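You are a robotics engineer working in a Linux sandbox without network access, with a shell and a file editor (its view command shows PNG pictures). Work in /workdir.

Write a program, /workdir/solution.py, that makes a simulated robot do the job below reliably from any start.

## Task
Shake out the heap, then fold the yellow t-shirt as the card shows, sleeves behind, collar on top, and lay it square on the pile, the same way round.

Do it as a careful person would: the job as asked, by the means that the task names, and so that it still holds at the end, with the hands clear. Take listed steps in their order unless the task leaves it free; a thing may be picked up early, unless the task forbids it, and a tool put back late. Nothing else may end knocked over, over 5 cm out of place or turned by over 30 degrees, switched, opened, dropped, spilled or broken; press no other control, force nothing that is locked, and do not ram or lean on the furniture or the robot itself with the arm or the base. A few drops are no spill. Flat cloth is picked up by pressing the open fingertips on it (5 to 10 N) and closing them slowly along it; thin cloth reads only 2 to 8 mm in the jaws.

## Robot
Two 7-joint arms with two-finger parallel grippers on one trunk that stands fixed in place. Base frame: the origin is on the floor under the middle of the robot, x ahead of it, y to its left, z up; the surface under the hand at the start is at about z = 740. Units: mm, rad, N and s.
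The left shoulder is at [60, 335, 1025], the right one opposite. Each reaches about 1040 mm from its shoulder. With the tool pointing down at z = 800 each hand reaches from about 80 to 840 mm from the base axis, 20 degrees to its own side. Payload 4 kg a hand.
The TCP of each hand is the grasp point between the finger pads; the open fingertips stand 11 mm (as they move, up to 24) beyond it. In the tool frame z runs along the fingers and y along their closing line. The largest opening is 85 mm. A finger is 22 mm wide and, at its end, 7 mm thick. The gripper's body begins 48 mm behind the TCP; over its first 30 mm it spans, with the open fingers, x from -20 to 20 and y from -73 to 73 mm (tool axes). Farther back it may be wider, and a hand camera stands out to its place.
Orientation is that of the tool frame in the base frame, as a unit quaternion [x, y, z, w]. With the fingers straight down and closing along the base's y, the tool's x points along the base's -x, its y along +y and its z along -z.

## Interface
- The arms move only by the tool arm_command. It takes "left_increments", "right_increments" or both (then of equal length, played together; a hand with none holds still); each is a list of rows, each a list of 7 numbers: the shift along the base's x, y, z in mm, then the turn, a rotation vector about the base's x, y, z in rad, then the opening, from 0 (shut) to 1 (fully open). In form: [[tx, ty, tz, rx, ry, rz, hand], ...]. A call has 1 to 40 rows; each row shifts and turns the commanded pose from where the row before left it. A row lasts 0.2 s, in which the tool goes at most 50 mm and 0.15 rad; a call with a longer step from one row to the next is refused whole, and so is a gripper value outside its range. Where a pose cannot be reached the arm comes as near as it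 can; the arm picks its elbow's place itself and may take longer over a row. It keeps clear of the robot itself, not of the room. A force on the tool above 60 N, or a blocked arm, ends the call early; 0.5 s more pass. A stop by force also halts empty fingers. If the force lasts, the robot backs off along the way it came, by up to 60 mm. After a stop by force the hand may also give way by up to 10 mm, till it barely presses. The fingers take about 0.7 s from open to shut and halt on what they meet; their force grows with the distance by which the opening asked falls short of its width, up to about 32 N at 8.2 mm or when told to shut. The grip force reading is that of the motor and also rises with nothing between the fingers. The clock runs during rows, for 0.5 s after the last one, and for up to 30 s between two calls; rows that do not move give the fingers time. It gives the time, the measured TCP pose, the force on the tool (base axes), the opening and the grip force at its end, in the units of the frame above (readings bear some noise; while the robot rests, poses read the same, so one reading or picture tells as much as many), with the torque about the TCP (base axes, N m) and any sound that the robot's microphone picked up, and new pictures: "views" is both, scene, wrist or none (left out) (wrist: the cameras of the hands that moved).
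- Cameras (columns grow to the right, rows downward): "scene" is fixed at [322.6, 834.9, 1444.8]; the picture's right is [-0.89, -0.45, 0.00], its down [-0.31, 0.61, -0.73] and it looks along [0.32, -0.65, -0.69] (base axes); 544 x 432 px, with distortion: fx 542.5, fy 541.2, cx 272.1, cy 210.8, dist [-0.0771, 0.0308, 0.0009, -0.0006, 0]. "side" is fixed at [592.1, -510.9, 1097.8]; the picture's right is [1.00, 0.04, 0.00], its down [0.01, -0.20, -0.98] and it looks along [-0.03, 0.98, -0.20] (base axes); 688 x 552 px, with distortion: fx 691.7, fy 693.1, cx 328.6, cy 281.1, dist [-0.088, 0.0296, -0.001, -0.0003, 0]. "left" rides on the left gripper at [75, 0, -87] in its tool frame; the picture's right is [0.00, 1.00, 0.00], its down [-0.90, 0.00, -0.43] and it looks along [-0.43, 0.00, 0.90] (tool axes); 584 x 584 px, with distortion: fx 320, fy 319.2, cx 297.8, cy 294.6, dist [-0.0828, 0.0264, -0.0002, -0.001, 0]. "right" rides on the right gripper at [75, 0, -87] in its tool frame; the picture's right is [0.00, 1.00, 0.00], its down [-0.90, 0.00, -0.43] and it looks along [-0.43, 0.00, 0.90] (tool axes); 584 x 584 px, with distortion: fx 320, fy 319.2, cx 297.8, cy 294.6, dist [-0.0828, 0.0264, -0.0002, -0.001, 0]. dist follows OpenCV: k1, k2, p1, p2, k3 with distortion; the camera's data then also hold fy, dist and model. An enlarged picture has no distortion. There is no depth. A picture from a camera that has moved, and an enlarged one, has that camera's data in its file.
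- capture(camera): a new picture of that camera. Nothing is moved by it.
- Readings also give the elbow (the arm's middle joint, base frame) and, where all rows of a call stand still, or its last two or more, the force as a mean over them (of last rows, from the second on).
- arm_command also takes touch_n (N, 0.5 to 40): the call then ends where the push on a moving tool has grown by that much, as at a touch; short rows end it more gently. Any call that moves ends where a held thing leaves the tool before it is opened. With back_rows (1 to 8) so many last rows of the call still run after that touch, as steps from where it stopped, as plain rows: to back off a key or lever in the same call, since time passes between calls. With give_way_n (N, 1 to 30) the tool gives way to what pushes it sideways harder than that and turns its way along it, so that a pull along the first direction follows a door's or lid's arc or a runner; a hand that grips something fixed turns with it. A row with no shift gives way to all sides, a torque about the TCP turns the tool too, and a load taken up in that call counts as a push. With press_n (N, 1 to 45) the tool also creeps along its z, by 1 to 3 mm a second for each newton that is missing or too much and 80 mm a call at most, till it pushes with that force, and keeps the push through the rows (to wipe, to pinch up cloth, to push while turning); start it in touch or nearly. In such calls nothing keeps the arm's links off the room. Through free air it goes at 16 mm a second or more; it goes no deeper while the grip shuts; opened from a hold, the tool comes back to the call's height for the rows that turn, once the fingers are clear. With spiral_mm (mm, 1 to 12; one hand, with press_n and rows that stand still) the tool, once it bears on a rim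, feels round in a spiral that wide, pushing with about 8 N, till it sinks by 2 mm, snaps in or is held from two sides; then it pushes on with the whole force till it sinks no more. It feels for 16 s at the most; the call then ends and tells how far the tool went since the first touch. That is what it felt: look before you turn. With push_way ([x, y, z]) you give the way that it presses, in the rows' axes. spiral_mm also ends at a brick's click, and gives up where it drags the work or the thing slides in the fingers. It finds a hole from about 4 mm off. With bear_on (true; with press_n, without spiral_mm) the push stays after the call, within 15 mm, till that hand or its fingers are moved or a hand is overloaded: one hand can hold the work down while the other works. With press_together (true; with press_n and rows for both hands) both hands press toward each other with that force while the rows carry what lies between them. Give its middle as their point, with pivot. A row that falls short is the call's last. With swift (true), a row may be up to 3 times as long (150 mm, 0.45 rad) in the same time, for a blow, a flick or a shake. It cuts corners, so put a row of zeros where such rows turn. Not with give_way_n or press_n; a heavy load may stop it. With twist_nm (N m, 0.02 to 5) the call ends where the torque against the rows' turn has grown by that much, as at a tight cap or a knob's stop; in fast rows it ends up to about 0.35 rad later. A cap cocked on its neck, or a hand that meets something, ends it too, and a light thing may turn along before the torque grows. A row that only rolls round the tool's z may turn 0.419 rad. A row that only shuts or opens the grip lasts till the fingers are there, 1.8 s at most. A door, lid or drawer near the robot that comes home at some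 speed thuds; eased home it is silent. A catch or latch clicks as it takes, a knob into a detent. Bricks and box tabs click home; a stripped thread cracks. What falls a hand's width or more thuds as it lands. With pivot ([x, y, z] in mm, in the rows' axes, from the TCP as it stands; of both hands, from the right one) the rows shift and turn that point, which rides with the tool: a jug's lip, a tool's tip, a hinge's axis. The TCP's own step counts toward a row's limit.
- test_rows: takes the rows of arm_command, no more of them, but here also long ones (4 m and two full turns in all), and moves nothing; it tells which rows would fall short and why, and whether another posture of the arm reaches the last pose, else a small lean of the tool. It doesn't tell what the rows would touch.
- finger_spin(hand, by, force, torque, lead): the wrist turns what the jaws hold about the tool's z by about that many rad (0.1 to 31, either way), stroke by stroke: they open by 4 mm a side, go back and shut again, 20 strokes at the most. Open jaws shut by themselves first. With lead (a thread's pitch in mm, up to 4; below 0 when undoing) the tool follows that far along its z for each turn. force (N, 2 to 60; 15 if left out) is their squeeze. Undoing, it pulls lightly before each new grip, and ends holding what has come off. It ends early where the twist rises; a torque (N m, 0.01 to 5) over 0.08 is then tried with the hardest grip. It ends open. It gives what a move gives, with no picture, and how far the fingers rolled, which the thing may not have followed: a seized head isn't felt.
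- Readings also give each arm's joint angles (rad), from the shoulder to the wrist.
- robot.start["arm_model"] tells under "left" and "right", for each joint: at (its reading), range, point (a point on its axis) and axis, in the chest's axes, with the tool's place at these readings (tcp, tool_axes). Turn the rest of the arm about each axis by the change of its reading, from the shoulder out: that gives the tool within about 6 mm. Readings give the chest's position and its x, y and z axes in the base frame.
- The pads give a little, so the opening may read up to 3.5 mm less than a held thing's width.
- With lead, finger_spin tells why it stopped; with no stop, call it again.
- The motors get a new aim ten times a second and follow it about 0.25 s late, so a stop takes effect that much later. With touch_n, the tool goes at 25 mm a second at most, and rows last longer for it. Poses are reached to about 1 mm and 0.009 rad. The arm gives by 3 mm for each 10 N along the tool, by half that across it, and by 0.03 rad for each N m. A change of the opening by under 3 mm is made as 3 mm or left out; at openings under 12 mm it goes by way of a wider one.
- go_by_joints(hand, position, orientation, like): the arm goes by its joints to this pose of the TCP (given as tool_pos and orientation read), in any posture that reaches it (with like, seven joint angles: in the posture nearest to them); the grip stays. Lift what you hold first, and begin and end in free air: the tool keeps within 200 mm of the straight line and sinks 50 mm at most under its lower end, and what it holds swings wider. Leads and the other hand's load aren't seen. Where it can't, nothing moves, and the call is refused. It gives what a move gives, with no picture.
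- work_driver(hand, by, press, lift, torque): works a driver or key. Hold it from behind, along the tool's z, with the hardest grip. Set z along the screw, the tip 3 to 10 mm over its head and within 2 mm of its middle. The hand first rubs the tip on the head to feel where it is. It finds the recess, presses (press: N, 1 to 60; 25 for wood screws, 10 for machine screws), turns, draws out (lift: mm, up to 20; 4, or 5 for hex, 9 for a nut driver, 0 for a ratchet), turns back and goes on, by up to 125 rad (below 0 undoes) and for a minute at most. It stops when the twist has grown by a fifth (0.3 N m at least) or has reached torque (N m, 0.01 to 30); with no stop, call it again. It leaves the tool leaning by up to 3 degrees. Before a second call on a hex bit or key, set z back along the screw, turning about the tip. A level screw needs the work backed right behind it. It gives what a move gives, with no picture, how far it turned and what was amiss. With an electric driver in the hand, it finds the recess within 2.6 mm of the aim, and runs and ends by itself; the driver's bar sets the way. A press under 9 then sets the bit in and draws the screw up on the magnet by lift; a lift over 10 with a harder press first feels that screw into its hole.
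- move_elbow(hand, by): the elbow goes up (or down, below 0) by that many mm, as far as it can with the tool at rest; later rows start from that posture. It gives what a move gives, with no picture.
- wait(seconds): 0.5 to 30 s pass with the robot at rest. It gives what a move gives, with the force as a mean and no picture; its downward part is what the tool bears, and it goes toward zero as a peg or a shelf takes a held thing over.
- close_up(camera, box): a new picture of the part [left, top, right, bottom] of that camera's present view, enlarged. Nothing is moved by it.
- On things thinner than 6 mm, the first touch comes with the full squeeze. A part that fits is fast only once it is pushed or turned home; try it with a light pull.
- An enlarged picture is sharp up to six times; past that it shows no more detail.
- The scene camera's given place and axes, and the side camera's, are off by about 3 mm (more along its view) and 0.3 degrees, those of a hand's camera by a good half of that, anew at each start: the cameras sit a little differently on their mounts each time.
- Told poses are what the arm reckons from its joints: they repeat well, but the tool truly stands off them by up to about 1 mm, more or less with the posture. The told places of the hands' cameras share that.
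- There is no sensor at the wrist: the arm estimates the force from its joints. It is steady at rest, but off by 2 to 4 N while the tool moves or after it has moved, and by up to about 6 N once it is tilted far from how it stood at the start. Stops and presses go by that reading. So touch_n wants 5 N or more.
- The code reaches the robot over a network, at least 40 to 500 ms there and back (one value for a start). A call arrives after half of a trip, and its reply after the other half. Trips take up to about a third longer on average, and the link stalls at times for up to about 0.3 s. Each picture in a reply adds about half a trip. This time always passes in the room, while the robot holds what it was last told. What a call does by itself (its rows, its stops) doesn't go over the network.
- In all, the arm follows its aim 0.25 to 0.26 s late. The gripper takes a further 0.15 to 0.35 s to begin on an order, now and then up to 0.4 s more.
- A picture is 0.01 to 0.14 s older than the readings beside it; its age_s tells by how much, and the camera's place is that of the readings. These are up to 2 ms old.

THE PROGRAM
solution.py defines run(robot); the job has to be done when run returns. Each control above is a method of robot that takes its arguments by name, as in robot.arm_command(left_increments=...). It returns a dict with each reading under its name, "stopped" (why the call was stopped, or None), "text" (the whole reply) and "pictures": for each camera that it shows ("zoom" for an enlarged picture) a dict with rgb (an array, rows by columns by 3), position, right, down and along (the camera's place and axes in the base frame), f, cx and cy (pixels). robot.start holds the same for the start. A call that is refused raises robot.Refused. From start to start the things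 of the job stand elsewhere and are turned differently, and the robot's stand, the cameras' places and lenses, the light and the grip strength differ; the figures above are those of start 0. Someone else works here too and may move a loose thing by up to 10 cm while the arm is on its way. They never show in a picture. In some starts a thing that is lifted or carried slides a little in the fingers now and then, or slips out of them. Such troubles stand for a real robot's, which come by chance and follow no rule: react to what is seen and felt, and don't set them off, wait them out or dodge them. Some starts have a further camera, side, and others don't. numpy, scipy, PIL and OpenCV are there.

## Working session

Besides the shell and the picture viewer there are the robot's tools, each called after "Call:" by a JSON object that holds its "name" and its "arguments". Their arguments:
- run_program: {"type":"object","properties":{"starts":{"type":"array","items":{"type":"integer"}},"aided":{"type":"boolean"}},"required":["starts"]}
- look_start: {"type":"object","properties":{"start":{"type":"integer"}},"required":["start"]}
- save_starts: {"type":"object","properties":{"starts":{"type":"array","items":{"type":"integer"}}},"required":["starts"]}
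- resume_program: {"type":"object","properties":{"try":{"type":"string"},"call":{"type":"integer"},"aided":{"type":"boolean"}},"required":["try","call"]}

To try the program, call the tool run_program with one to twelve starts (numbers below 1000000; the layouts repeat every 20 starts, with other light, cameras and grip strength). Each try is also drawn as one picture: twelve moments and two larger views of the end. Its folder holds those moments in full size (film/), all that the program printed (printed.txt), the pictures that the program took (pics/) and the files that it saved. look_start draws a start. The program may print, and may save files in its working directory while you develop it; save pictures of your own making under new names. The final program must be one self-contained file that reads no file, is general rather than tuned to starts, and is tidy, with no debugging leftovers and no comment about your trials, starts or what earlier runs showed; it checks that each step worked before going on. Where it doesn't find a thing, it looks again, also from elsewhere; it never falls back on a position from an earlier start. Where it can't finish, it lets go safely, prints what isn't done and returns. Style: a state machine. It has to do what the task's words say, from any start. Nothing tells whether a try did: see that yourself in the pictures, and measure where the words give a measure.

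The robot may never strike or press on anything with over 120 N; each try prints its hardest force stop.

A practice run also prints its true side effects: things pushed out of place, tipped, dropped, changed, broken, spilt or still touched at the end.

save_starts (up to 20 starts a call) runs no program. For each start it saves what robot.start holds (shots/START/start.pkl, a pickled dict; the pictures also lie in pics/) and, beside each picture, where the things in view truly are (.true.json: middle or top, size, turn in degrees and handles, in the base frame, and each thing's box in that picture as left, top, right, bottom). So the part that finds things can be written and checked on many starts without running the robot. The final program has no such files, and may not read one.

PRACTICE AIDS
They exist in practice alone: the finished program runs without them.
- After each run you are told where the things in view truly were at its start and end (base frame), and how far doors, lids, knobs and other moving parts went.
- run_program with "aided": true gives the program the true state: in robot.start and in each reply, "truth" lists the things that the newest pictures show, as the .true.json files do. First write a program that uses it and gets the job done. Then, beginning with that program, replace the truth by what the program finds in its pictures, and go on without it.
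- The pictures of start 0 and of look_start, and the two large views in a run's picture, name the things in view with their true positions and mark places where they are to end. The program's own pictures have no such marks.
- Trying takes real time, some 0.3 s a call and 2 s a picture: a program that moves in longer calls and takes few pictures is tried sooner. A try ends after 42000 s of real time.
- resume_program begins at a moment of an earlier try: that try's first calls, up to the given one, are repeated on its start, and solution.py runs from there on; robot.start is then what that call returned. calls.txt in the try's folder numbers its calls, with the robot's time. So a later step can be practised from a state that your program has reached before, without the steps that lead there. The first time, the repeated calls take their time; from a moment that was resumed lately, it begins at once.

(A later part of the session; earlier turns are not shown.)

```bash
cd /workdir && cat dev/fake2.py; sed -n '/fold_hem/,$p' runs/013_start74/log.txt | cut -c1-260 | head -70; ls runs/013_start74; head -30 runs/013_start74/calls.txt
```

```text
# dry run with a scripted flat-fold shirt and synthetic pictures
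import sys,os,pickle,json,copy,math,numpy as np,cv2
sys.path.insert(0,'/workdir/dev')
from fake import *
CARD={0:((769,564),(846,149)),1:((835,615),(705,215)),2:((862,600),(862,180)),3:((815,620),(750,205)),4:((742,530),(790,115)),5:((850,585),(785,175)),6:((797,565),(785,145)),7:((840,605),(730,220)),8:((860,600),(797,185)),9:((790,540),(800,120)),10:((805,595),(750,180)),11:((758,600),(800,190)),12:((813,545),(830,125)),13:((850,630),(722,225)),14:((795,650),(800,235)),15:((790,585),(775,170)),16:((825,520),(830,105)),17:((760,560),(820,145)),18:((745,540),(850,130)),19:((705,575),(800,160))}
HALF=[(0,55),(17,90),(30,150),(92,245),(160,205),(178,160),(440,160)]
SHIRT=np.array(HALF+[(u,-v) for u,v in HALF[::-1]]+[(12,0)],float)
U=lambda a:np.array([math.cos(math.radians(a)),math.sin(math.radians(a))])
def clip(P,o,n):
    out=[]
    for a,b in zip(P,np.roll(P,-1,0)):
        da,db=(a-o)@n,(b-o)@n
        if da>=0: out.append(a)
        if da*db<0: out.append(a+(b-a)*da/(da-db))
    return np.array(out)
class Fake2(Fake):
    def __init__(s,k,verbose=False):
        Fake.__init__(s,k); s.k=k; s.st['stopped']=None; T=s.start['truth']
        b=[t for t in T if 'blue' in t['name']][0]; s.pile=(np.array(b['centre'][:2]),b['yaw']+90)
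        y=[t for t in T if 'yellow' in t['name']][0]; c=np.array(y['own_corners'])[2:,:2]; e=(c[0]-c[1])/np.linalg.norm(c[0]-c[1]); n=np.array([-e[1],e[0]]); m=c.mean(0)
        s.polys=[np.array([c[0]+22*e+12*n,m+30*e+80*n,m-30*e+80*n,c[1]-22*e+12*n,c[1]-22*e-12*n,m-80*n,c[0]+22*e-12*n])]
        s.neck=None; s.z=742; s.held={}; s.phase=0; s.A=k in(0,2,3,4,7,8,12,14,15); s.face_up=not s.A; s.maxz=0
    def tip(s,h): return np.array(s.st[h+'_tool_pos'])+22*Rot.from_quat(s.st[h+'_orientation']).apply([0,0,1.])
    def place(s,hem,ang,cut=0):
        a,l=U(ang),U(ang+90); P=hem+np.outer(SHIRT[:,0]-440,a)+np.outer(SHIRT[:,1],l)
        s.polys=[clip(P,hem-a*(440-cut),a)] if cut else [P]
        return a,l
    def arm_command(s,**kw):
        before={h:s.tip(h) for h in SH}
        if 'press_n' in kw:
            for h in SH:
                if h+'_increments' in kw: s.held[h]=s.tip(h)[:2]; s.w=85*kw[h+'_increments'][0][6]
        rel=[h for h in s.held if h+'_increments' in kw and 'press_n' not in kw and kw[h+'_increments'][0][6]>0]
        if rel:
            A=np.mean([s.held[h] for h in rel],0); B=np.mean([before[h][:2] for h in rel],0)
            if len(rel)==2: d=before['left'][:2]-before['right'][:2]; ang=math.degrees(math.atan2(d[1],d[0]))-90
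            f=sys._getframe(); N=set()
            while f: N.add(f.f_code.co_name); f=f.f_back
            if 'pinch' in N: pass
            elif 'shake' in N:
                a,l=s.place(B+U(ang)*235,ang,150); s.neck=(B+U(ang)*(235-130),ang) if s.A else None; s.z=742
            elif 'spread' in N: s.place(B+U(ang)*34,ang); s.neck=None; s.hem=(B+U(ang)*34,ang); s.z=742
            elif 'fold_corner' in N:
                hem,ang=s.hem; a,l=U(ang),U(ang+90); g=np.sign((A-hem)@l); P=s.polys[0].copy()
                m=((P-hem)@a>-5)&((P-hem)@l*g>100); P[m]=hem+l*g*84; s.polys=[P]
            elif 'fold_sleeve' in N or 'fold_hem' in N:
                n=(B-A)/np.linalg.norm(B-A); o=(A+B)/2
                if 'fold_hem' in N: o=o+n*s.w/4
                s.polys=[clip(s.polys[0],o,n)]
            else:
                a,l=U(ang),U(ang+90); c=B-a*(37 if 'lay_on_pile' in N else 17)+a*110+l*(12 if 'lay_on_pile' in N else 0); s.polys=[np.array([c+a*i*110+l*j*90 for i,j in((1,1),(1,-1),(-1,-1),(-1,1))])]; s.z=812; s.neck=(c+a*125,ang)
            s.held={}
        st=Fake.arm_command(s,**kw); st['stopped']=None; return st
    def go_by_joints(s,**kw): print('   go_by_joints',kw['hand']); return s.st
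    def cam(s,h):
        q=Rot.from_quat(s.st[h+'_orientation']); p=np.array(s.st[h+'_tool_pos'])
        return dict(position=p+q.apply([75,0,-87]),right=q.apply([0,1,0.]),down=q.apply([-.9027,0,-.4303]),along=q.apply([-.4303,0,.9027]),f=320.,cx=292.,cy=292.)
    def render(s,c):
        im=np.zeros((584,584,3),np.uint8); im[:]=(90,90,95)
        def px(P,z):
            d=np.column_stack([P,np.broadcast_to(z,len(P))])-c['position']; w=np.maximum(d@c['along'],30)
            return np.int32(np.stack([c['f']*(d@c['right'])/w+c['cx'],c['f']*(d@c['down'])/w+c['cy']],-1)*16)
        fill=lambda P,z,col:cv2.fillPoly(im,[px(np.array(P,float),z)],col,cv2.LINE_AA,4)
        def arc(o,ang,z,col): cv2.polylines(im,[px(np.array([o+60*U(ang+t) for t in range(100,261,5)]),z)],False,col,1,cv2.LINE_AA,4)
        fill([(347,-500),(347,1000),(950,1000),(950,-500)],740,(150,105,65))
        a,b=np.array(CARD[s.k],float); fill([a,b,b+[20,0],a+[20,0]],np.array([740,740,860,860]),(225,225,220))
        o,ang=s.pile; R=lambda L,W:[o+U(ang)*i*L/2+U(ang+90)*j*W/2 for i,j in((1,1),(1,-1),(-1,-1),(-1,1))]
        fill(R(240,240),754,(120,120,120)); fill(R(218,182),796,(60,90,170)); arc(o+U(ang)*120,ang,796,(35,55,110))
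        for P in s.polys: fill(P,s.z,(220,190,50))
        if s.neck: arc(*s.neck,s.z,(160,135,35))
        return {**c,'rgb':np.clip(im+np.random.randn(584,584,3)*2,0,255).astype(np.uint8)}
    def capture(s,camera):
        if camera not in SH: raise Refused('no')
        return {'pictures':{camera:s.render(s.cam(camera))}}
    def close_up(s,camera,box):
        assert 0<=box[0]<box[2]<=584 and 0<=box[1]<box[3]<=584,box
        c=s.cam(camera); g=584/(box[2]-box[0]); c.update(f=c['f']*g,cx=(c['cx']-box[0])*g,cy=(c['cy']-box[1])*g)
        return {'pictures':{'zoom':s.render(c)}}
if __name__=='__main__':
    src=open('/workdir/solution.py').read()
    for k in map(int,sys.argv[1:]):
        d=f'/tmp/dry/{k}'; os.system(f'rm -rf {d}; mkdir -p {d}'); os.chdir(d); g={'__name__':'sol'}
        import types; m=types.ModuleType('sol'); sys.modules['sol']=m; exec(compile(src,'solution.py','exec'),m.__dict__)
        print('==',k); f=Fake2(k); m.run(f); print('   time',round(f.st['time_s']),'calls',f.n,'pile',f.pile)
        if os.path.exists('log.txt'):
            L=open('log.txt').read().split('\n')
            for i,l in enumerate(L):
                if 'WARN' in l: print('  ',L[i-1][:L[i-1].find('t=')],l.strip())
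[fold_hem.pinch] #85 t=170 real=4588 l:[750, 364, 754] F[1, 1, 0] w36.4 g0 r:[734, 251, 753] F[2, 0, 3] w36.4 g0
[fold_hem.pinch] #86 t=173 real=4724 l:[751, 364, 747] F[0, 1, 6] w3.1 g39 r:[733, 253, 753] F[-1, -2, 6] w3.1 g39
[fold_hem] #87 t=177 real=4927 l:[353, 407, 800] F[1, 0, 0] w3.1 g39 r:[344, 297, 797] F[1, 0, 0] w2.9 g38
[fold_hem.let_go] #89 t=179 real=5017 l:[338, 409, 900] F[0, 1, -1] w35.9 g0 r:[328, 299, 897] F[2, -1, 0] w35.9 g0
[fold_hem.look] #90 t=183 real=5032 l:[364, 346, 1126] F[0, 0, 1] w85.3 g0 r:[410, -121, 1052] F[1, 0, 0] w85.3 g0
     go_by_joints left [-1.56, 0.424, -2.072, 1.644, 0.45, 1.581, -0.503]
       -> [1.503, -0.457, 0.946, 1.693, 0.452, 1.602, -0.552] [360.6, 345.7, 1146.8] None
     truth 35_fold_hem_leftzoom {'corners': [[534, 419, 770], [328, 422, 750], [311, 269, 755], [516, 250, 760]], 'top_z': 779.0, 'own_corners': [[339, 361, 738], [335, 305, 745], [446, 397, 756], [429, 289, 755]], 'lies_open': 0.27, 'neck': [345, 352, 742]}
     packet ([429, 342], -5.0, 223, 186)
[turn_over.find_pile] #95 t=194 real=5091 r:[400, -82, 1111] F[0, 0, 1] w85.3 g0
[turn_over.find_pile.view_pile] #97 t=196 real=5105 r:[514, -136, 1123] F[1, 1, 0] w85.3 g0
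     truth 38_turn_over_rightzoom {'corners': [[534, 419, 770], [328, 422, 750], [311, 269, 755], [516, 250, 760]], 'top_z': 779.0, 'own_corners': [[339, 361, 738], [335, 305, 745], [446, 397, 756], [429, 289, 755]], 'lies_open': 0.27, 'neck': [345, 352, 742]}
[turn_over.find_pile.view_pile] #100 t=199 real=5122 r:[515, -8, 1122] F[0, 0, 0] w85.3 g0
     truth 40_turn_over_rightzoom {'corners': [[534, 419, 770], [328, 422, 750], [311, 269, 755], [516, 250, 760]], 'top_z': 779.0, 'own_corners': [[339, 361, 738], [335, 305, 745], [446, 397, 756], [429, 289, 755]], 'lies_open': 0.27, 'neck': [345, 352, 742]}
     neckline 0.81 -20
     neckline 0.11 160
[turn_over] #103 t=201 real=5139 r:[410, -123, 1052] F[2, 1, 0] w85.3 g0
     targets {'left': [526, 392, 748, 86, -1, -16], 'right': [513, 282, 748, 86, 1, 20]}
[turn_over.lay_on_pile.take_fold.pinch] #104 t=204 real=5195 l:[526, 391, 756] F[0, 0, 1] w56.4 g0 r:[515, 279, 750] F[2, -1, 2] w56.4 g0
[turn_over.lay_on_pile.take_fold.pinch] #105 t=208 real=5437 l:[527, 392, 751] F[0, 0, 7] w8.1 g27 r:[514, 281, 752] F[-1, 0, 7] w7.3 g31
[turn_over.lay_on_pile] #106 t=214 real=5770 l:[744, -1, 1018] F[0, -3, 0] w8.1 g26 r:[717, -114, 1009] F[0, 5, 0] w6.8 g30
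     ! off left 14 0.01 [754, -10, 1021, 70, 8, -35] [3.063, -1.141, 1.775, 0.604, 0.703, 1.367, -1.77]
     > left hand out of reach, approached as far as the arm can: row 24 (row 24: joint 1 at its end (1 is at the shoulder); short by 15.0 mm and 0.017 rad)
     pile ([575, -3], -20.1, 219, 184) 797.5
[turn_over.lay_on_pile] #109 t=216 real=5883 l:[729, 6, 954] F[0, -3, -1] w8.1 g26 r:[688, -103, 937] F[3, 1, 0] w6.8 g30
     ! off left 257 0.36 [519, 75, 823, 70, 23, -25] [3.058, -1.267, 1.578, 0.656, 0.955, 1.436, -1.848]
     ! off right 243 0.49 [486, -30, 823, 70, 35, 8] [0.26, 0.698, 0.229, 1.288, -0.724, 0.986, 1.471]
     > left hand out of reach, approached as far as the arm can: row 5 (row 5: joint 1 at its end (1 is at the shoulder); short by 17.0 mm and 0.07 rad)
     wait
[turn_over.lay_on_pile.let_go] #112 t=221 real=6081 l:[703, 19, 1050] F[1, 0, 1] w56.7 g0 r:[659, -94, 1039] F[1, -2, -1] w56.4 g0
     > left hand out of reach, approached as far as the arm can: row 7 (row 7: joint 1 at its end (1 is at the shoulder); short by 9.0 mm and 0.0 rad)
[inspect.look_on_pile] #113 t=225 real=6101 l:[452, 423, 1042] F[1, 1, 0] w85.3 g0
[inspect.look_on_pile.view_pile] #114 t=227 real=6114 r:[515, -5, 1129] F[1, -1, -1] w85.3 g0
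     truth 45_inspect_rightzoom {'corners': [[786, 49, 749], [719, 59, 781], [664, -139, 768], [707, -139, 754]], 'top_z': 862.0, 'own_corners': [[716, -5, 742], [676, -88, 742], [765, 30, 766], [696, -68, 769]], 'lies_open': 0.14, 'neck': [753, -19, 742]}
     neckline 0.4 -20
[inspect.view_pile] #117 t=230 real=6130 r:[516, -94, 1129] F[0, -1, -1] w85.3 g0
     truth 47_inspect_rightzoom {'corners': [[786, 49, 749], [719, 59, 781], [664, -139, 768], [707, -139, 754]], 'top_z': 862.0, 'own_corners': [[716, -5, 742], [676, -88, 742], [765, 30, 766], [696, -68, 769]], 'lies_open': 0.14, 'neck': [753, -19, 742]}
     targets {'left': [700, 19, 807, 73, -5, -15], 'right': [671, -87, 807, 73, 6, 19]}
[lay_again.lay_on_pile.take_fold.pinch] #120 t=234 real=6163 l:[677, 61, 913] F[1, 0, 0] w56.4 g0 r:[656, -90, 928] F[1, -1, 0] w56.4 g0
     ! off left 109 0.07 [700, 19, 815, 73, -5, -15] [3.063, -1.239, 1.639, 0.773, 1.066, 1.609, -1.962]
     ! off right 113 0.12 [671, -87, 816, 73, 6, 19] [0.394, 0.735, 0.304, 1.162, -0.529, 1.154, 1.164]
     > left hand out of reach, approached as far as the arm can: row 10 (row 10: joint 1 at its end (1 is at the shoulder); short by 3.0 mm and 0.0 rad)
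     wait
[put_down] #122 t=236 real=6176 l:[677, 61, 913] F[1, 0, 0] w40.3 g0 r:[656, -89, 928] F[1, -1, 0] w40.3 g0
[assess.look] #123 t=239 real=6191 l:[492, 390, 1201] F[1, 1, -1] w85.3 g0 r:[409, -121, 1060] F[2, 1, -2] w84.8 g0
     go_by_joints left [2.231, -0.717, 1.189, 1.082, 0.915, 2.051, -0.545]
       -> [-0.871, 0.463, -1.377, 1.028, 0.529, 1.833, -0.262] [488.8, 389.6, 1222.8] None
     truth 50_assess_leftzoom {'corners': [[786, 49, 749], [719, 59, 781], [664, -139, 768], [707, -139, 754]], 'top_z': 862.0, 'own_corners': [[716, -5, 742], [676, -88, 742], [765, 30, 766], [696, -68, 769]], 'lies_open': 0.14, 'neck': [753, -19, 742]}
[put_down] #128 t=250 real=6252 l:[492, 389, 1201] F[1, 0, 0] w40.3 g0 r:[410, -121, 1060] F[2, -1, 0] w40.0 g0
01_survey_left.pkl
02_survey_right.pkl
03_survey_right.pkl
04_survey_rightzoom.pkl
05_survey_right.pkl
06_survey_rightzoom.pkl
07_assess_left.pkl
08_assess_left.pkl
09_assess_leftzoom.pkl
10_assess_left.pkl
11_assess_left.pkl
12_assess_leftzoom.pkl
13_assess_left.pkl
14_assess_left.pkl
15_assess_leftzoom.pkl
16_assess_left.pkl
17_fold_corner_left.pkl
18_fold_corner_left.pkl
19_fold_corner_leftzoom.pkl
20_fold_sleeve_left.pkl
21_fold_sleeve_left.pkl
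22_fold_sleeve_leftzoom.pkl
23_look_left.pkl
24_look_left.pkl
25_look_leftzoom.pkl
26_fold_corner_left.pkl
27_fold_corner_left.pkl
28_fold_corner_leftzoom.pkl
29_fold_sleeve_left.pkl
30_fold_sleeve_left.pkl
31_fold_sleeve_leftzoom.pkl
32_fold_hem_side.pkl
33_fold_hem_left.pkl
34_fold_hem_left.pkl
35_fold_hem_leftzoom.pkl
36_turn_over_right.pkl
37_turn_over_right.pkl
38_turn_over_rightzoom.pkl
39_turn_over_right.pkl
40_turn_over_rightzoom.pkl
41_turn_over_scene.pkl
42_turn_over_side.pkl
43_turn_over_side.pkl
44_inspect_right.pkl
45_inspect_rightzoom.pkl
46_inspect_right.pkl
47_inspect_rightzoom.pkl
48_assess_left.pkl
49_assess_left.pkl
50_assess_leftzoom.pkl
calls.txt
film
film.png
log.txt
pics
printed.txt
solution.py
1 5.0 s arm_command
2 5.1 s capture
3 6.7 s arm_command
4 6.8 s capture
5 8.4 s arm_command
6 8.5 s capture
7 8.7 s close_up
8 10.7 s arm_command
9 10.8 s capture
10 10.9 s close_up
11 13.8 s arm_command
12 13.9 s capture
13 14.2 s capture
14 14.3 s close_up
15 19.2 s arm_command
16 26.1 s arm_command
17 29.2 s arm_command
18 30.0 s arm_command
19 31.0 s arm_command
20 31.9 s arm_command
21 32.7 s arm_command
22 36.1 s arm_command
23 43.0 s arm_command
24 46.2 s arm_command
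25 50.8 s arm_command
26 50.9 s capture
27 51.1 s capture
28 51.3 s close_up
29 56.1 s arm_command
30 62.9 s arm_command
```

```bash
cd /workdir && for d in runs/013_start*; do echo "== $d"; grep -n -A1 "go_by_joints" $d/log.txt | cut -c1-140; grep -n "out of reach" $d/log.txt | cut -c1-120 | head -3; grep -n "lay_on_pile.take_fold.pinch\]" $d/log.txt | head -1 | cut -c1-150; done; cat dev/fake.py
```

```text
== runs/013_start61
58:     go_by_joints left [-0.738, 0.316, -0.929, 1.054, 0.274, 1.751, -0.08]
59-       -> [-0.869, 0.464, -1.379, 1.044, 0.534, 1.831, -0.272] [486.9, 388.7, 1218.3] None
--
68:     go_by_joints left [-0.862, 0.419, -1.272, 1.044, 0.459, 1.798, -0.209]
69-       -> [-0.883, 0.463, -1.386, 1.042, 0.532, 1.824, -0.264] [487.8, 391.4, 1219.8] None
--
165:     go_by_joints left [2.201, -0.654, 1.304, 1.079, 0.824, 1.991, -0.478]
166-       -> [-0.864, 0.475, -1.393, 1.026, 0.553, 1.845, -0.272] [489.0, 391.1, 1221.7] None
167:     go_by_joints right [-0.347, 0.869, -1.969, 1.63, -2.176, -1.735, 2.164]
168-       -> [1.712, 0.33, 1.571, 1.679, -0.401, 1.311, 0.428] [407.8, -121.8, 1081.4] None
121:     > right hand out of reach, approached as far as the arm can: row 13 (row 13: joint 6, 7 at its end (1 is at the
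126:     > right hand out of reach, approached as far as the arm can: row 5 (row 5: joint 6, 7 at its end (1 is at the s
135:     > right hand out of reach, approached as far as the arm can: row 13 (row 13: joint 6, 7 at its end (1 is at the
105:[turn_over.lay_on_pile.take_fold.pinch] #105 t=235 real=5682 l:[535, 542, 751] F[0, 0, 4] w56.3 g0 r:[501, 440, 755] F[1, 1, 4] w56.0 g0
== runs/013_start63
107:     > right hand out of reach, approached as far as the arm can: row 6 (row 6: joint 7 at its end (1 is at the shou
113:     > right hand out of reach, approached as far as the arm can: row 1 (row 1: joint 7 at its end (1 is at the shou
89:[turn_over.lay_on_pile.take_fold.pinch] #91 t=197 real=4757 l:[514, 492, 751] F[-1, 0, 1] w55.9 g0 r:[497, 383, 751] F[1, 1, 4] w56.4 g1
== runs/013_start64
47:     go_by_joints left [-0.841, 0.387, -1.183, 1.052, 0.396, 1.775, -0.178]
48-       -> [-0.88, 0.457, -1.367, 1.049, 0.511, 1.815, -0.265] [487.4, 388.4, 1217.2] None
--
57:     go_by_joints left [-0.862, 0.445, -1.326, 1.035, 0.496, 1.819, -0.244]
58-       -> [-0.869, 0.471, -1.393, 1.033, 0.543, 1.838, -0.279] [488.0, 388.8, 1220.1] None
--
67:     go_by_joints left [-0.836, 0.375, -1.148, 1.058, 0.386, 1.765, -0.155]
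68-       -> [-0.887, 0.463, -1.377, 1.056, 0.529, 1.813, -0.264] [488.0, 393.1, 1215.8] None
--
77:     go_by_joints left [-0.878, 0.485, -1.429, 1.038, 0.571, 1.847, -0.295]
78-       -> [-0.871, 0.475, -1.4, 1.038, 0.553, 1.838, -0.281] [487.9, 391.1, 1218.7] None
--
87:     go_by_joints left [-1.705, 0.476, -2.222, 1.702, 0.447, 1.611, -0.508]
88-       -> [1.377, -0.506, 0.815, 1.74, 0.44, 1.632, -0.559] [330.5, 357.6, 1147.5] None
103:     > left hand out of reach, approached as far as the arm can: row 23 (row 23: joint 1 at its end (1 is at the sho
108:     > left hand out of reach, approached as far as the arm can: row 17 (row 17: joint 1, 7 at its end (1 is at the 
121:     > left hand out of reach, approached as far as the arm can: row 13 (row 13: joint 1 at its end (1 is at the sho
100:[turn_over.lay_on_pile.take_fold.pinch] #96 t=200 real=4688 l:[493, 410, 755] F[-1, 0, 1] w56.4 g0 r:[492, 297, 748] F[0, 0, 2] w56.4 g0
== runs/013_start66
59:     go_by_joints left [-0.876, 0.466, -1.388, 1.044, 0.536, 1.827, -0.274]
60-       -> [-0.876, 0.466, -1.388, 1.044, 0.536, 1.827, -0.274] [487.5, 390.0, 1218.7] None
--
69:     go_by_joints left [-0.859, 0.449, -1.326, 1.03, 0.497, 1.824, -0.241]
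70-       -> [-0.866, 0.468, -1.375, 1.03, 0.532, 1.836, -0.267] [488.3, 389.9, 1220.2] None
--
79:     go_by_joints left [-0.831, 0.382, -1.162, 1.049, 0.4, 1.778, -0.168]
80-       -> [-0.873, 0.468, -1.381, 1.04, 0.539, 1.831, -0.269] [488.0, 391.9, 1218.2] None
--
89:     go_by_joints left [-0.887, 0.48, -1.429, 1.045, 0.564, 1.838, -0.293]
90-       -> [-0.88, 0.466, -1.391, 1.044, 0.539, 1.829, -0.274] [487.1, 390.7, 1219.6] None
--
99:     go_by_joints left [-1.564, 0.429, -1.977, 1.606, 0.452, 1.578, -0.393]
100-       -> [1.47, -0.449, 1.033, 1.656, 0.452, 1.59, -0.424] [374.4, 376.1, 1147.5] None
119:     > left hand out of reach, approached as far as the arm can: row 14 (row 14: joint 1, 7 at its end (1 is at the 
124:     > left hand out of reach, approached as far as the arm can: row 3 (row 3: joint 1, 7 at its end (1 is at the sh
140:     > left hand out of reach, approached as far as the arm can: row 13 (row 13: joint 1, 7 at its end (1 is at the 
112:[turn_over.lay_on_pile.take_fold.pinch] #107 t=249 real=5854 l:[544, 405, 755] F[1, -1, 0] w56.4 g0 r:[526, 296, 750] F[3, 0, 4] w56.4 g1
== runs/013_start70
58:     go_by_joints left [-0.88, 0.504, -1.461, 1.038, 0.586, 1.854, -0.311]
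59-       -> [-0.876, 0.489, -1.424, 1.04, 0.56, 1.843, -0.293] [488.0, 389.6, 1217.8] None
--
68:     go_by_joints left [-0.859, 0.445, -1.316, 1.033, 0.492, 1.82, -0.239]
69-       -> [-0.869, 0.473, -1.391, 1.035, 0.541, 1.84, -0.276] [487.7, 389.5, 1218.9] None
--
78:     go_by_joints left [-0.846, 0.394, -1.21, 1.051, 0.422, 1.782, -0.188]
79-       -> [-0.885, 0.456, -1.379, 1.052, 0.529, 1.813, -0.269] [487.8, 391.1, 1218.3] None
--
88:     go_by_joints left [-0.883, 0.478, -1.419, 1.042, 0.557, 1.836, -0.286]
89-       -> [-0.878, 0.466, -1.395, 1.042, 0.543, 1.829, -0.272] [487.7, 390.3, 1220.1] None
--
98:     go_by_joints left [-1.751, 0.471, -2.087, 1.649, 0.454, 1.592, -0.316]
99-       -> [1.326, -0.504, 0.934, 1.696, 0.464, 1.618, -0.375] [347.8, 405.6, 1146.6] None
--
164:     go_by_joints right [0.782, 0.602, 0.468, 0.998, -0.614, 1.335, 0.951]
165-       -> [0.354, 0.625, -0.442, 0.976, -0.01, 1.232, 0.632] [554.6, 88.2, 1094.6] None
--
167:     go_by_joints left [2.182, -0.379, 1.852, 1.084, 0.417, 1.785, -0.162]
168-       -> [-0.857, 0.473, -1.386, 1.025, 0.555, 1.847, -0.278] [489.0, 391.3, 1221.2] None
118:     > left hand out of reach, approached as far as the arm can: row 15 (row 15: joint 1, 7 at its end (1 is at the 
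123:     > left hand out of reach, approached as far as the arm can: row 3 (row 3: joint 1, 7 at its end (1 is at the sh
139:     > left hand out of reach, approached as far as the arm can: row 15 (row 15: joint 1, 7 at its end (1 is at the 
111:[turn_over.lay_on_pile.take_fold.pinch] #108 t=212 real=5125 l:[510, 440, 755] F[-1, 1, 1] w55.9 g0 r:[491, 329, 749] F[1, 0, 3] w56.4 g0
== runs/013_start71
58:     go_by_joints left [-0.89, 0.536, -1.538, 1.054, 0.639, 1.869, -0.356]
59-       -> [-0.89, 0.504, -1.471, 1.058, 0.588, 1.843, -0.319] [487.0, 389.2, 1214.3] None
--
68:     go_by_joints left [-0.892, 0.478, -1.428, 1.047, 0.553, 1.831, -0.29]
69-       -> [-0.885, 0.463, -1.388, 1.044, 0.531, 1.822, -0.271] [487.9, 390.1, 1220.0] None
105:[turn_over.lay_on_pile.take_fold.pinch] #105 t=219 real=5363 l:[524, 373, 750] F[0, -1, 2] w56.3 g1 r:[515, 262, 751] F[-1, -1, 4] w56.3 g1
== runs/013_start73
57:     go_by_joints left [-0.89, 0.541, -1.55, 1.052, 0.651, 1.871, -0.367]
58-       -> [-0.892, 0.508, -1.482, 1.054, 0.599, 1.845, -0.328] [488.0, 389.9, 1215.6] None
--
67:     go_by_joints left [-0.869, 0.478, -1.403, 1.033, 0.552, 1.843, -0.283]
68-       -> [-0.867, 0.478, -1.403, 1.033, 0.552, 1.843, -0.283] [488.1, 389.5, 1219.3] None
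--
77:     go_by_joints left [-0.826, 0.377, -1.152, 1.056, 0.398, 1.775, -0.164]
78-       -> [-0.878, 0.468, -1.389, 1.052, 0.548, 1.831, -0.276] [486.4, 392.8, 1216.1] None
--
87:     go_by_joints left [-0.871, 0.487, -1.424, 1.033, 0.571, 1.85, -0.297]
88-       -> [-0.867, 0.473, -1.393, 1.037, 0.553, 1.84, -0.281] [488.1, 391.4, 1219.0] None
--
97:     go_by_joints left [-1.737, 0.445, -2.187, 1.684, 0.429, 1.593, -0.442]
98-       -> [1.382, -0.497, 0.845, 1.728, 0.449, 1.632, -0.529] [336.5, 364.1, 1147.9] None
--
138:     go_by_joints left [2.183, -0.639, 1.319, 1.093, 0.799, 1.962, -0.471]
139-       -> [-0.874, 0.454, -1.36, 1.037, 0.511, 1.817, -0.255] [489.4, 388.9, 1221.3] None
117:     > left hand out of reach, approached as far as the arm can: row 14 (row 14: joint 1, 7 at its end (1 is at the 
122:     > left hand out of reach, approached as far as the arm can: row 4 (row 4: joint 1, 7 at its end (1 is at the sh
132:     > left hand out of reach, approached as far as the arm can: row 18 (row 18: joint 1, 7 at its end (1 is at the 
110:[turn_over.lay_on_pile.take_fold.pinch] #107 t=230 real=5356 l:[493, 415, 756] F[0, -1, 0] w56.5 g0 r:[495, 302, 752] F[0, 0, 2] w56.0 g0
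== runs/013_start74
46:     go_by_joints left [-0.815, 0.389, -1.152, 1.038, 0.394, 1.789, -0.175]
47-       -> [-0.86, 0.463, -1.358, 1.035, 0.52, 1.831, -0.271] [487.8, 388.5, 1218.2] None
--
56:     go_by_joints left [-0.869, 0.459, -1.361, 1.037, 0.518, 1.829, -0.26]
57-       -> [-0.871, 0.471, -1.388, 1.038, 0.538, 1.836, -0.272] [487.5, 389.6, 1218.4] None
--
65:     go_by_joints left [-0.88, 0.463, -1.379, 1.052, 0.531, 1.82, -0.271]
66-       -> [-0.874, 0.464, -1.375, 1.045, 0.531, 1.827, -0.269] [487.3, 390.8, 1216.8] None
--
75:     go_by_joints left [-0.838, 0.375, -1.157, 1.058, 0.386, 1.765, -0.161]
76-       -> [-0.885, 0.459, -1.375, 1.052, 0.525, 1.813, -0.265] [488.1, 391.0, 1217.1] None
--
85:     go_by_joints left [-0.894, 0.476, -1.429, 1.052, 0.559, 1.833, -0.291]
86-       -> [-0.888, 0.466, -1.401, 1.052, 0.543, 1.824, -0.279] [486.2, 390.7, 1218.3] None
--
95:     go_by_joints left [-1.56, 0.424, -2.072, 1.644, 0.45, 1.581, -0.503]
96-       -> [1.503, -0.457, 0.946, 1.693, 0.452, 1.602, -0.552] [360.6, 345.7, 1146.8] None
--
135:     go_by_joints left [2.231, -0.717, 1.189, 1.082, 0.915, 2.051, -0.545]
136-       -> [-0.871, 0.463, -1.377, 1.028, 0.529, 1.833, -0.262] [488.8, 389.6, 1222.8] None
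112:     > left hand out of reach, approached as far as the arm can: row 24 (row 24: joint 1 at its end (1 is at the sho
117:     > left hand out of reach, approached as far as the arm can: row 5 (row 5: joint 1 at its end (1 is at the shoul
120:     > left hand out of reach, approached as far as the arm can: row 7 (row 7: joint 1 at its end (1 is at the shoul
108:[turn_over.lay_on_pile.take_fold.pinch] #104 t=204 real=5195 l:[526, 391, 756] F[0, 0, 1] w56.4 g0 r:[515, 279, 750] F[2, -1, 2] w56.4 g0
== runs/013_start75
46:     go_by_joints left [-0.845, 0.408, -1.234, 1.049, 0.442, 1.791, -0.201]
47-       -> [-0.869, 0.459, -1.365, 1.047, 0.525, 1.822, -0.264] [487.8, 389.4, 1216.6] None
--
56:     go_by_joints left [-0.852, 0.452, -1.333, 1.025, 0.513, 1.834, -0.25]
57-       -> [-0.855, 0.468, -1.372, 1.021, 0.539, 1.845, -0.269] [488.7, 389.7, 1221.8] None
--
66:     go_by_joints left [-0.859, 0.394, -1.213, 1.061, 0.415, 1.772, -0.183]
67-       -> [-0.888, 0.452, -1.361, 1.061, 0.511, 1.806, -0.257] [486.8, 391.0, 1215.7] None
--
76:     go_by_joints left [-0.869, 0.468, -1.381, 1.044, 0.539, 1.827, -0.272]
77-       -> [-0.866, 0.466, -1.379, 1.045, 0.541, 1.827, -0.274] [488.5, 390.0, 1217.0] None
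--
90:     go_by_joints left [-0.888, 0.517, -1.506, 1.056, 0.623, 1.855, -0.339]
91-       -> [-0.887, 0.494, -1.459, 1.056, 0.59, 1.84, -0.314] [487.5, 389.8, 1216.7] None
== runs/013_start76
153:     go_by_joints right [-0.346, 0.876, -1.977, 1.634, -2.169, -1.738, 2.155]
154-       -> [1.717, 0.33, 1.58, 1.684, -0.41, 1.304, 0.436] [408.1, -121.2, 1081.4] None
115:     > right hand out of reach, approached as far as the arm can: row 11 (row 11: joint 7 at its end (1 is at the sh
126:     > right hand out of reach, approached as far as the arm can: row 11 (row 11: joint 7 at its end (1 is at the sh
137:     > right hand out of reach, approached as far as the arm can: row 12 (row 12: joint 7 at its end (1 is at the sh
99:[turn_over.lay_on_pile.take_fold.pinch] #99 t=219 real=5363 l:[553, 434, 750] F[0, -4, 3] w56.9 g1 r:[526, 324, 749] F[0, 0, 3] w56.9 g1
== runs/013_start77
58:     go_by_joints left [-0.888, 0.497, -1.464, 1.052, 0.581, 1.841, -0.325]
59-       -> [-0.885, 0.483, -1.428, 1.051, 0.557, 1.833, -0.305] [487.3, 388.1, 1217.2] None
--
68:     go_by_joints left [-0.867, 0.45, -1.339, 1.037, 0.504, 1.824, -0.248]
69-       -> [-0.874, 0.469, -1.388, 1.037, 0.539, 1.836, -0.274] [487.2, 391.1, 1219.7] None
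--
78:     go_by_joints left [-0.834, 0.38, -1.157, 1.054, 0.393, 1.773, -0.159]
79-       -> [-0.883, 0.468, -1.389, 1.049, 0.539, 1.826, -0.267] [487.3, 393.3, 1216.9] None
--
88:     go_by_joints left [-0.881, 0.49, -1.447, 1.044, 0.579, 1.845, -0.312]
89-       -> [-0.874, 0.469, -1.398, 1.044, 0.546, 1.829, -0.286] [488.0, 389.1, 1219.2] None
--
98:     go_by_joints left [-1.555, 0.449, -2.094, 1.648, 0.461, 1.6, -0.524]
99-       -> [1.487, -0.468, 0.925, 1.695, 0.449, 1.611, -0.552] [356.4, 346.9, 1148.7] None
118:     > left hand out of reach, approached as far as the arm can: row 16 (row 16: joint 1, 7 at its end (1 is at the 
123:     > left hand out of reach, approached as far as the arm can: row 4 (row 4: joint 1, 7 at its end (1 is at the sh
139:     > left hand out of reach, approached as far as the arm can: row 16 (row 16: joint 1, 7 at its end (1 is at the 
111:[turn_over.lay_on_pile.take_fold.pinch] #108 t=259 real=5971 l:[523, 389, 755] F[0, 0, 2] w56.3 g0 r:[510, 278, 752] F[1, 0, 1] w56.3 g1
== runs/013_start79
58:     go_by_joints left [-0.888, 0.543, -1.56, 1.042, 0.656, 1.881, -0.367]
59-       -> [-0.885, 0.511, -1.489, 1.04, 0.604, 1.859, -0.326] [487.5, 389.3, 1219.2] None
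--
68:     go_by_joints left [-0.871, 0.48, -1.41, 1.033, 0.555, 1.843, -0.286]
69-       -> [-0.869, 0.48, -1.408, 1.035, 0.557, 1.841, -0.286] [488.4, 389.4, 1219.8] None
--
78:     go_by_joints left [-0.836, 0.374, -1.155, 1.056, 0.387, 1.766, -0.162]
79-       -> [-0.887, 0.457, -1.379, 1.052, 0.529, 1.812, -0.267] [488.2, 391.6, 1218.3] None
--
88:     go_by_joints left [-0.881, 0.48, -1.419, 1.04, 0.562, 1.838, -0.288]
89-       -> [-0.876, 0.466, -1.388, 1.042, 0.541, 1.827, -0.274] [488.4, 390.9, 1219.6] None
--
98:     go_by_joints left [-1.824, 0.482, -2.299, 1.726, 0.424, 1.614, -0.463]
99-       -> [1.328, -0.538, 0.747, 1.765, 0.443, 1.662, -0.564] [312.4, 365.2, 1147.9] None
114:     > left hand out of reach, approached as far as the arm can: row 24 (row 24: joint 1 at its end (1 is at the sho
119:     > left hand out of reach, approached as far as the arm can: row 17 (row 17: joint 1, 7 at its end (1 is at the 
124:     > left hand out of reach, approached as far as the arm can: row 4 (row 4: joint 1, 7 at its end (1 is at the sh
111:[turn_over.lay_on_pile.take_fold.pinch] #108 t=211 real=4992 l:[464, 407, 756] F[-2, 0, 4] w56.0 g0 r:[457, 295, 750] F[-1, 0, 3] w56.4 g1
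# dry-run harness: kinematic stand-in for the robot, to catch coding errors and reach/collision trouble before a slow run
import pickle, json, sys, os, numpy as np, copy
from scipy.spatial.transform import Rotation as Rot
class Refused(Exception): pass
SH={'left':np.array([60,333,1025.]),'right':np.array([60,-333,1025.])}
def spheres(h,p,q):
    x,y,z=q.apply(np.eye(3)); W=p-309.5*z; d=W-SH[h]; L=np.linalg.norm(d); e=d/L
    a=(L*L+420.8**2-314.4**2)/(2*L); up=np.array([0,0,1.])-e*e[2]; up/=np.linalg.norm(up)
    E=SH[h]+a*e+up*np.sqrt(max(420.8**2-a*a,0)); S=[]
    for A,B,r,nm in((SH[h]-[0,0,150],SH[h],48,'base'),(SH[h],E,48,'upper'),(E,W,42,'fore'),(W,p-100*z,42,'wrist'),(p-70*z-25*y,p-70*z+25*y,30,'palm'),(p-40*z,p+10*z,18,'finger')):
        S+=[(A+(B-A)*f,r,nm) for f in np.linspace(0,1,9)]
    S+=[(p+75*x-92*z,24,'cam'),(p+58*x-170*z,34,'vis')]
    f=(W-E)/np.linalg.norm(W-E); bend=np.arccos(np.clip(f@z,-1,1))
    o=f-z*(f@z); j7=np.degrees(np.arctan2(o@y,o@x))
    return S,L,bend,j7
class Fake:
    Refused=Refused
    def __init__(s,k):
        s.start=pickle.load(open(f'/workdir/shots/{k}/start.pkl','rb'))
        s.start['truth']=json.load(open(f'/workdir/shots/{k}/pics/000_right.true.json'))['things']+json.load(open(f'/workdir/shots/{k}/pics/000_left.true.json'))['things']
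        s.st=copy.copy(s.start); s.st['text']=''; s.n=0
    def arm_command(s,**kw):
        st=copy.copy(s.st); k=3 if kw.get('swift') else 1
        R={h:kw.get(h+'_increments') for h in SH}; n={len(r) for r in R.values() if r is not None}; assert len(n)==1; n=n.pop(); assert 1<=n<=40
        p={h:np.array(st[h+'_tool_pos']) for h in SH}; q={h:Rot.from_quat(st[h+'_orientation']) for h in SH}; warn={}
        for i in range(n):
            S={}
            for h in SH:
                if R[h] is not None:
                    r=R[h][i]; assert np.linalg.norm(r[:3])<=50*k and np.linalg.norm(r[3:6])<=.15*k and 0<=r[6]<=1,r
                    p[h]=p[h]+r[:3];q[h]=Rot.from_rotvec(r[3:6])*q[h]; st[h+'_grip_width']=max(5,85*r[6])
                S[h],L,bend,j7=spheres(h,p[h],q[h])
                if L>727: warn[h+' reach']=round(L)
                if bend>2.04: warn[h+' bend']=round(bend,2)
                if bend<.2 and bend<warn.get(h+' sing',9): warn[h+' sing']=round(bend,2)
                if abs(j7)>172 and s.n>0: warn[h+' j7']=round(j7)
                for c,r,nm in S[h][36:]:
                    if nm in('cam','vis','palm') and c[2]-r<745 and c[0]>330: warn[h+' low '+nm]=round(c[2]-r)
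            A=np.array([c for c,_,_ in S['left']]);B=np.array([c for c,_,_ in S['right']])
            D=np.linalg.norm(A[:,None]-B[None],axis=2)-np.array([r for _,r,_ in S['left']])[:,None]-np.array([r for _,r,_ in S['right']])[None]
            a,b=np.unravel_index(D.argmin(),D.shape)
            if D.min()<25 and D.min()<warn.get('gap',(99,))[0]: warn['gap']=(round(D.min()),S['left'][a][2],S['right'][b][2],i,n)
        for h in SH: st[h+'_tool_pos']=[round(float(x),2) for x in p[h]];st[h+'_orientation']=list(q[h].as_quat())
        st['text']=('WARN '+str(warn)) if warn else ''
        st['time_s']+=.2*n+.5; s.st=st; s.n+=1; return st
    def capture(s,camera): return s.st
    def close_up(s,camera,box): return {'pictures':{'zoom':s.st['pictures'][camera]}}
    def wait(s,seconds): return s.st
```

```bash
cd /workdir && for k in 61 63 76; do echo "== $k"; sed -n '/turn_over\] /,$p' runs/013_start$k/log.txt | grep -v truth | cut -c1-230 | head -32; done
```

```text
== 61
[turn_over] #104 t=230 real=5601 r:[410, -121, 1057] F[2, 1, 0] w84.7 g0
     targets {'left': [537, 544, 748, 70, -5, -15], 'right': [501, 440, 748, 70, 12, 32]}
[turn_over.lay_on_pile.take_fold.pinch] #105 t=235 real=5682 l:[535, 542, 751] F[0, 0, 4] w56.3 g0 r:[501, 440, 755] F[1, 1, 4] w56.0 g0
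[turn_over.lay_on_pile.take_fold.pinch] #106 t=238 real=5873 l:[536, 543, 753] F[-1, 0, 7] w7.2 g24 r:[501, 441, 755] F[2, 1, 7] w8.4 g26
[turn_over.lay_on_pile] #107 t=244 real=6268 l:[641, 76, 1011] F[0, 2, 2] w6.7 g22 r:[661, -31, 1011] F[3, -1, 2] w8.1 g26
     pile ([504, -6], 11.1, 218, 182) 794.8
[turn_over.lay_on_pile] #110 t=251 real=6788 l:[418, 33, 817] F[0, 0, 0] w6.7 g22 r:[437, -76, 816] F[2, 0, 4] w8.1 g25
[turn_over.lay_on_pile.let_go] #112 t=254 real=6976 l:[387, 28, 921] F[-2, 2, 1] w56.3 g0 r:[408, -81, 921] F[2, -1, 3] w56.8 g0
[inspect.look_on_pile] #113 t=257 real=6989 l:[448, 420, 1046] F[-1, 0, 1] w85.3 g0
[inspect.look_on_pile.view_pile] #114 t=261 real=7005 r:[444, -6, 1125] F[0, 1, 2] w85.3 g0
     neckline 0.67 11
[inspect.view_pile] #117 t=263 real=7018 r:[444, -97, 1125] F[1, -1, 2] w85.3 g0
     targets {'left': [406, 32, 805, 103, 3, -16], 'right': [424, -77, 805, 103, -4, 20]}
[lay_again.lay_on_pile.take_fold.pinch] #120 t=268 real=7042 l:[405, 32, 902] F[-1, 4, 2] w56.3 g0 r:[424, -79, 918] F[1, 1, 1] w56.3 g0
     ! off left 90 0.01 [406, 32, 812, 103, 3, -16] [2.943, -0.52, 2.128, 1.937, 0.408, 0.712, -2.766]
     ! off right 105 0.15 [424, -77, 813, 103, -4, 20] [-0.11, 1.623, -2.368, 1.796, -1.73, -2.049, 3.06]
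     > right hand out of reach, approached as far as the arm can: row 13 (row 13: joint 6, 7 at its end (1 is at the shoulder); short by 17.0 mm and 0.14 rad)
     wait
[lay_again.lay_on_pile.take_fold.pinch] #122 t=273 real=7064 l:[405, 32, 893] F[2, 2, 1] w0.0 g16 r:[425, -79, 907] F[2, -1, 1] w0.0 g21
[lay_again.lay_on_pile.take_fold.pinch.let_go] #124 t=276 real=7079 l:[405, 32, 993] F[0, 0, 1] w56.0 g0 r:[423, -78, 994] F[1, 1, 2] w56.0 g0
     ! off right 13 0.01 [425, -79, 1007, 94, -3, 17] [-0.112, 1.443, -2.389, 1.665, -1.85, -2.049, 3.056]
     > right hand out of reach, approached as far as the arm can: row 5 (row 5: joint 6, 7 at its end (1 is at the shoulder); short by 13.0 mm and 0.0 rad)
[look_on_pile] #125 t=280 real=7095 l:[450, 419, 1050] F[-1, 0, 2] w84.7 g0
[look_on_pile.view_pile] #126 t=283 real=7108 r:[444, -6, 1117] F[0, 0, 1] w84.7 g0
     ! off right 13 0.01 [446, -6, 1130, 0, 8, 0] [0.166, 0.714, -1.463, 1.073, -2.25, -1.838, 1.847]
     targets {'left': [406, 32, 805, 103, 3, -16], 'right': [424, -77, 805, 103, -4, 20]}
[lay_again.lay_on_pile.take_fold.pinch] #129 t=288 real=7133 l:[406, 32, 905] F[3, 1, 2] w56.0 g0 r:[423, -71, 909] F[3, 1, 2] w56.0 g0
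     ! off left 93 0.01 [406, 32, 812, 103, 3, -16] [2.944, -0.517, 2.128, 1.927, 0.405, 0.726, -2.777]
     ! off right 96 0.14 [424, -77, 813, 103, -4, 20] [-0.096, 1.656, -2.375, 1.805, -1.705, -2.049, 3.065]
     > right hand out of reach, approached as far as the arm can: row 13 (row 13: joint 6, 7 at its end (1 is at the shoulder); short by 17.0 mm and 0.14 rad)
     wait
[lay_again.lay_on_pile.take_fold.pinch] #131 t=293 real=7152 l:[406, 31, 896] F[1, 0, 2] w0.0 g21 r:[423, -72, 900] F[1, -1, 3] w0.0 g20
== 63
[turn_over] #90 t=193 real=4688 r:[410, -122, 1051] F[2, 0, 1] w85.2 g0
     targets {'left': [516, 492, 748, 79, -3, -16], 'right': [498, 384, 748, 79, 5, 26]}
[turn_over.lay_on_pile.take_fold.pinch] #91 t=197 real=4757 l:[514, 492, 751] F[-1, 0, 1] w55.9 g0 r:[497, 383, 751] F[1, 1, 4] w56.4 g1
[turn_over.lay_on_pile.take_fold.pinch] #92 t=202 real=5023 l:[516, 493, 752] F[-1, -1, 7] w7.7 g18 r:[497, 385, 754] F[0, -1, 8] w7.7 g15
[turn_over.lay_on_pile] #93 t=209 real=5403 l:[771, 5, 1013] F[-4, -3, -2] w7.1 g16 r:[740, -101, 1011] F[2, 1, 0] w7.7 g15
     pile ([613, -4], -16.8, 219, 185) 795.1
[turn_over.lay_on_pile] #96 t=215 real=5773 l:[554, 70, 818] F[-1, -1, 2] w7.1 g16 r:[522, -36, 816] F[2, 0, 2] w7.7 g16
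[turn_over.lay_on_pile.let_go] #98 t=220 real=5959 l:[525, 78, 922] F[-3, -1, 0] w55.6 g0 r:[493, -28, 919] F[0, 0, 0] w55.6 g0
[inspect.look_on_pile] #99 t=222 real=5971 l:[448, 421, 1046] F[-1, 0, 0] w85.2 g0
[inspect.look_on_pile.view_pile] #100 t=226 real=5985 r:[553, -6, 1124] F[1, 0, 0] w85.2 g0
     neckline 0.81 -17
[inspect.view_pile] #103 t=228 real=5999 r:[554, -96, 1124] F[1, 1, 0] w85.2 g0
     targets {'left': [540, 73, 805, 75, -4, -15], 'right': [507, -32, 805, 75, 5, 19]}
[lay_again.lay_on_pile.take_fold.pinch] #106 t=233 real=6058 l:[538, 73, 810] F[-3, -1, 1] w56.4 g0 r:[506, -34, 808] F[1, 0, 2] w56.4 g0
[lay_again.lay_on_pile.take_fold.pinch] #107 t=240 real=6606 l:[541, 73, 807] F[0, 0, 7] w7.1 g19 r:[507, -34, 808] F[1, 1, 7] w8.0 g8
[lay_again.lay_on_pile] #108 t=242 real=6771 l:[586, 61, 932] F[-4, -1, -2] w7.1 g19 r:[546, -42, 917] F[0, 1, 1] w7.7 g8
     ! off left 211 0.41 [772, 5, 1014, 73, 11, -36] [0.276, 0.74, 0.035, 1.141, -0.422, 1.307, -1.435]
     ! off right 227 0.13 [741, -100, 1019, 73, 9, 31] [-0.185, 1.574, -2.201, 1.59, -1.543, -1.775, 3.056]
     > right hand out of reach, approached as far as the arm can: row 6 (row 6: joint 7 at its end (1 is at the shoulder); short by 21.0 mm and 0.017 rad)
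     wait
     pile ([613, -4], -16.8, 219, 185) 795.1
[lay_again.lay_on_pile] #112 t=246 real=6992 l:[603, 55, 934] F[-2, -2, -2] w7.1 g18 r:[548, -43, 917] F[2, 2, 1] w7.7 g8
     ! off left 123 0.52 [557, 70, 821, 73, 24, -24] [0.269, 0.763, 0.031, 1.093, -0.436, 1.309, -1.433]
     ! off right 100 0.54 [521, -34, 821, 73, 34, 11] [-0.185, 1.573, -2.199, 1.588, -1.541, -1.773, 3.06]
     > right hand out of reach, approached as far as the arm can: row 1 (row 1: joint 7 at its end (1 is at the shoulder); short by 18.0 mm and 0.017 rad)
     wait
[lay_again.lay_on_pile.let_go] #115 t=252 real=7200 l:[574, 65, 1038] F[-2, -1, 1] w55.6 g0 r:[519, -35, 1022] F[0, 0, 1] w55.6 g0
[inspect.look_on_pile] #116 t=255 real=7215 l:[451, 419, 1050] F[-1, 1, 1] w85.2 g0
[inspect.look_on_pile.view_pile] #117 t=258 real=7226 r:[555, -5, 1130] F[0, 0, 1] w85.2 g0
     neckline 0.81 -17
[inspect.view_pile] #120 t=260 real=7240 r:[554, -95, 1130] F[-1, 0, 1] w85.2 g0
     targets {'left': [517, 98, 805, 69, -6, -15], 'right': [485, -8, 805, 69, 7, 19]}
== 76
[turn_over] #98 t=215 real=5307 r:[410, -123, 1050] F[0, -1, -1] w85.0 g0
     targets {'left': [553, 434, 748, 81, -2, -16], 'right': [526, 327, 748, 81, 3, 20]}
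[turn_over.lay_on_pile.take_fold.pinch] #99 t=219 real=5363 l:[553, 434, 750] F[0, -4, 3] w56.9 g1 r:[526, 324, 749] F[0, 0, 3] w56.9 g1
[turn_over.lay_on_pile.take_fold.pinch] #100 t=223 real=5622 l:[553, 435, 752] F[0, -2, 6] w9.0 g24 r:[527, 325, 754] F[-1, -1, 7] w9.0 g24
[turn_over.lay_on_pile] #101 t=229 real=5942 l:[749, 34, 1019] F[1, -2, 0] w8.2 g24 r:[732, -76, 1005] F[-2, 2, -2] w9.0 g24
     pile ([593, 1], -8.4, 217, 182) 796.2
[turn_over.lay_on_pile] #104 t=236 real=6395 l:[518, 67, 818] F[1, 1, 1] w8.2 g24 r:[512, -44, 816] F[-1, 1, 1] w8.6 g24
[turn_over.lay_on_pile.let_go] #106 t=240 real=6578 l:[488, 71, 922] F[1, 0, 0] w56.2 g0 r:[483, -41, 920] F[0, 0, -2] w56.6 g0
[inspect.look_on_pile] #107 t=243 real=6591 l:[449, 419, 1046] F[0, -2, -2] w85.0 g0
[inspect.look_on_pile.view_pile] #108 t=246 real=6610 r:[533, 0, 1124] F[-1, 0, -1] w85.0 g0
     neckline 0.74 -8
[inspect.view_pile] #111 t=249 real=6624 r:[533, -90, 1124] F[-1, 1, 1] w85.0 g0
     targets {'left': [503, 67, 806, 84, -2, -16], 'right': [500, -43, 806, 84, 2, 20]}
[lay_again.lay_on_pile.take_fold.pinch] #114 t=253 real=6650 l:[502, 66, 902] F[-1, -1, -1] w56.2 g0 r:[498, -45, 904] F[0, 1, -1] w56.6 g0
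     ! off left 88 0.0 [503, 67, 814, 84, -2, -16] [0.476, 0.539, 0.173, 1.59, -0.433, 1.0, -1.557]
     ! off right 90 0.03 [500, -43, 814, 84, 2, 20] [-0.145, 1.573, -2.194, 1.651, -1.604, -1.855, 3.06]
     > right hand out of reach, approached as far as the arm can: row 11 (row 11: joint 7 at its end (1 is at the shoulder); short by 4.0 mm and 0.017 rad)
     wait
[lay_again.lay_on_pile.take_fold.pinch] #116 t=258 real=6670 l:[502, 67, 881] F[-1, -1, -2] w0.0 g20 r:[499, -45, 883] F[1, 0, -2] w0.0 g19
[lay_again.lay_on_pile.take_fold.pinch.let_go] #118 t=261 real=6685 l:[502, 67, 982] F[0, -2, -2] w56.6 g0 r:[498, -45, 983] F[-2, 1, -1] w56.6 g0
[look_on_pile] #119 t=263 real=6696 l:[450, 420, 1050] F[1, -2, 0] w85.0 g0
[look_on_pile.view_pile] #120 t=266 real=6707 r:[534, 2, 1130] F[-1, -2, 0] w85.0 g0
     targets {'left': [503, 67, 806, 84, -2, -16], 'right': [500, -43, 806, 84, 2, 20]}
[lay_again.lay_on_pile.take_fold.pinch] #123 t=270 real=6729 l:[504, 67, 906] F[-1, -1, -1] w56.6 g0 r:[500, -42, 913] F[-2, 0, 0] w56.6 g0
     ! off left 92 0.0 [503, 67, 814, 84, -2, -16] [0.473, 0.536, 0.173, 1.58, -0.426, 1.011, -1.562]
     ! off right 99 0.03 [500, -43, 814, 84, 2, 20] [-0.145, 1.552, -2.189, 1.635, -1.616, -1.841, 3.061]
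     > right hand out of reach, approached as far as the arm can: row 11 (row 11: joint 7 at its end (1 is at the shoulder); short by 5.0 mm and 0.035 rad)
     wait
[lay_again.lay_on_pile.take_fold.pinch] #125 t=275 real=6747 l:[504, 68, 884] F[0, -2, 0] w0.0 g18 r:[500, -42, 891] F[-2, 0, 1] w0.0 g16
[lay_again.lay_on_pile.take_fold.pinch.let_go] #127 t=278 real=6762 l:[503, 68, 984] F[-1, -2, -1] w56.2 g0 r:[500, -41, 991] F[0, 1, -1] w56.2 g0
[look_on_pile] #128 t=281 real=6773 l:[449, 420, 1050] F[1, -3, -2] w84.6 g0
[look_on_pile.view_pile] #129 t=284 real=6785 r:[535, 0, 1130] F[0, -1, -2] w84.6 g0
```

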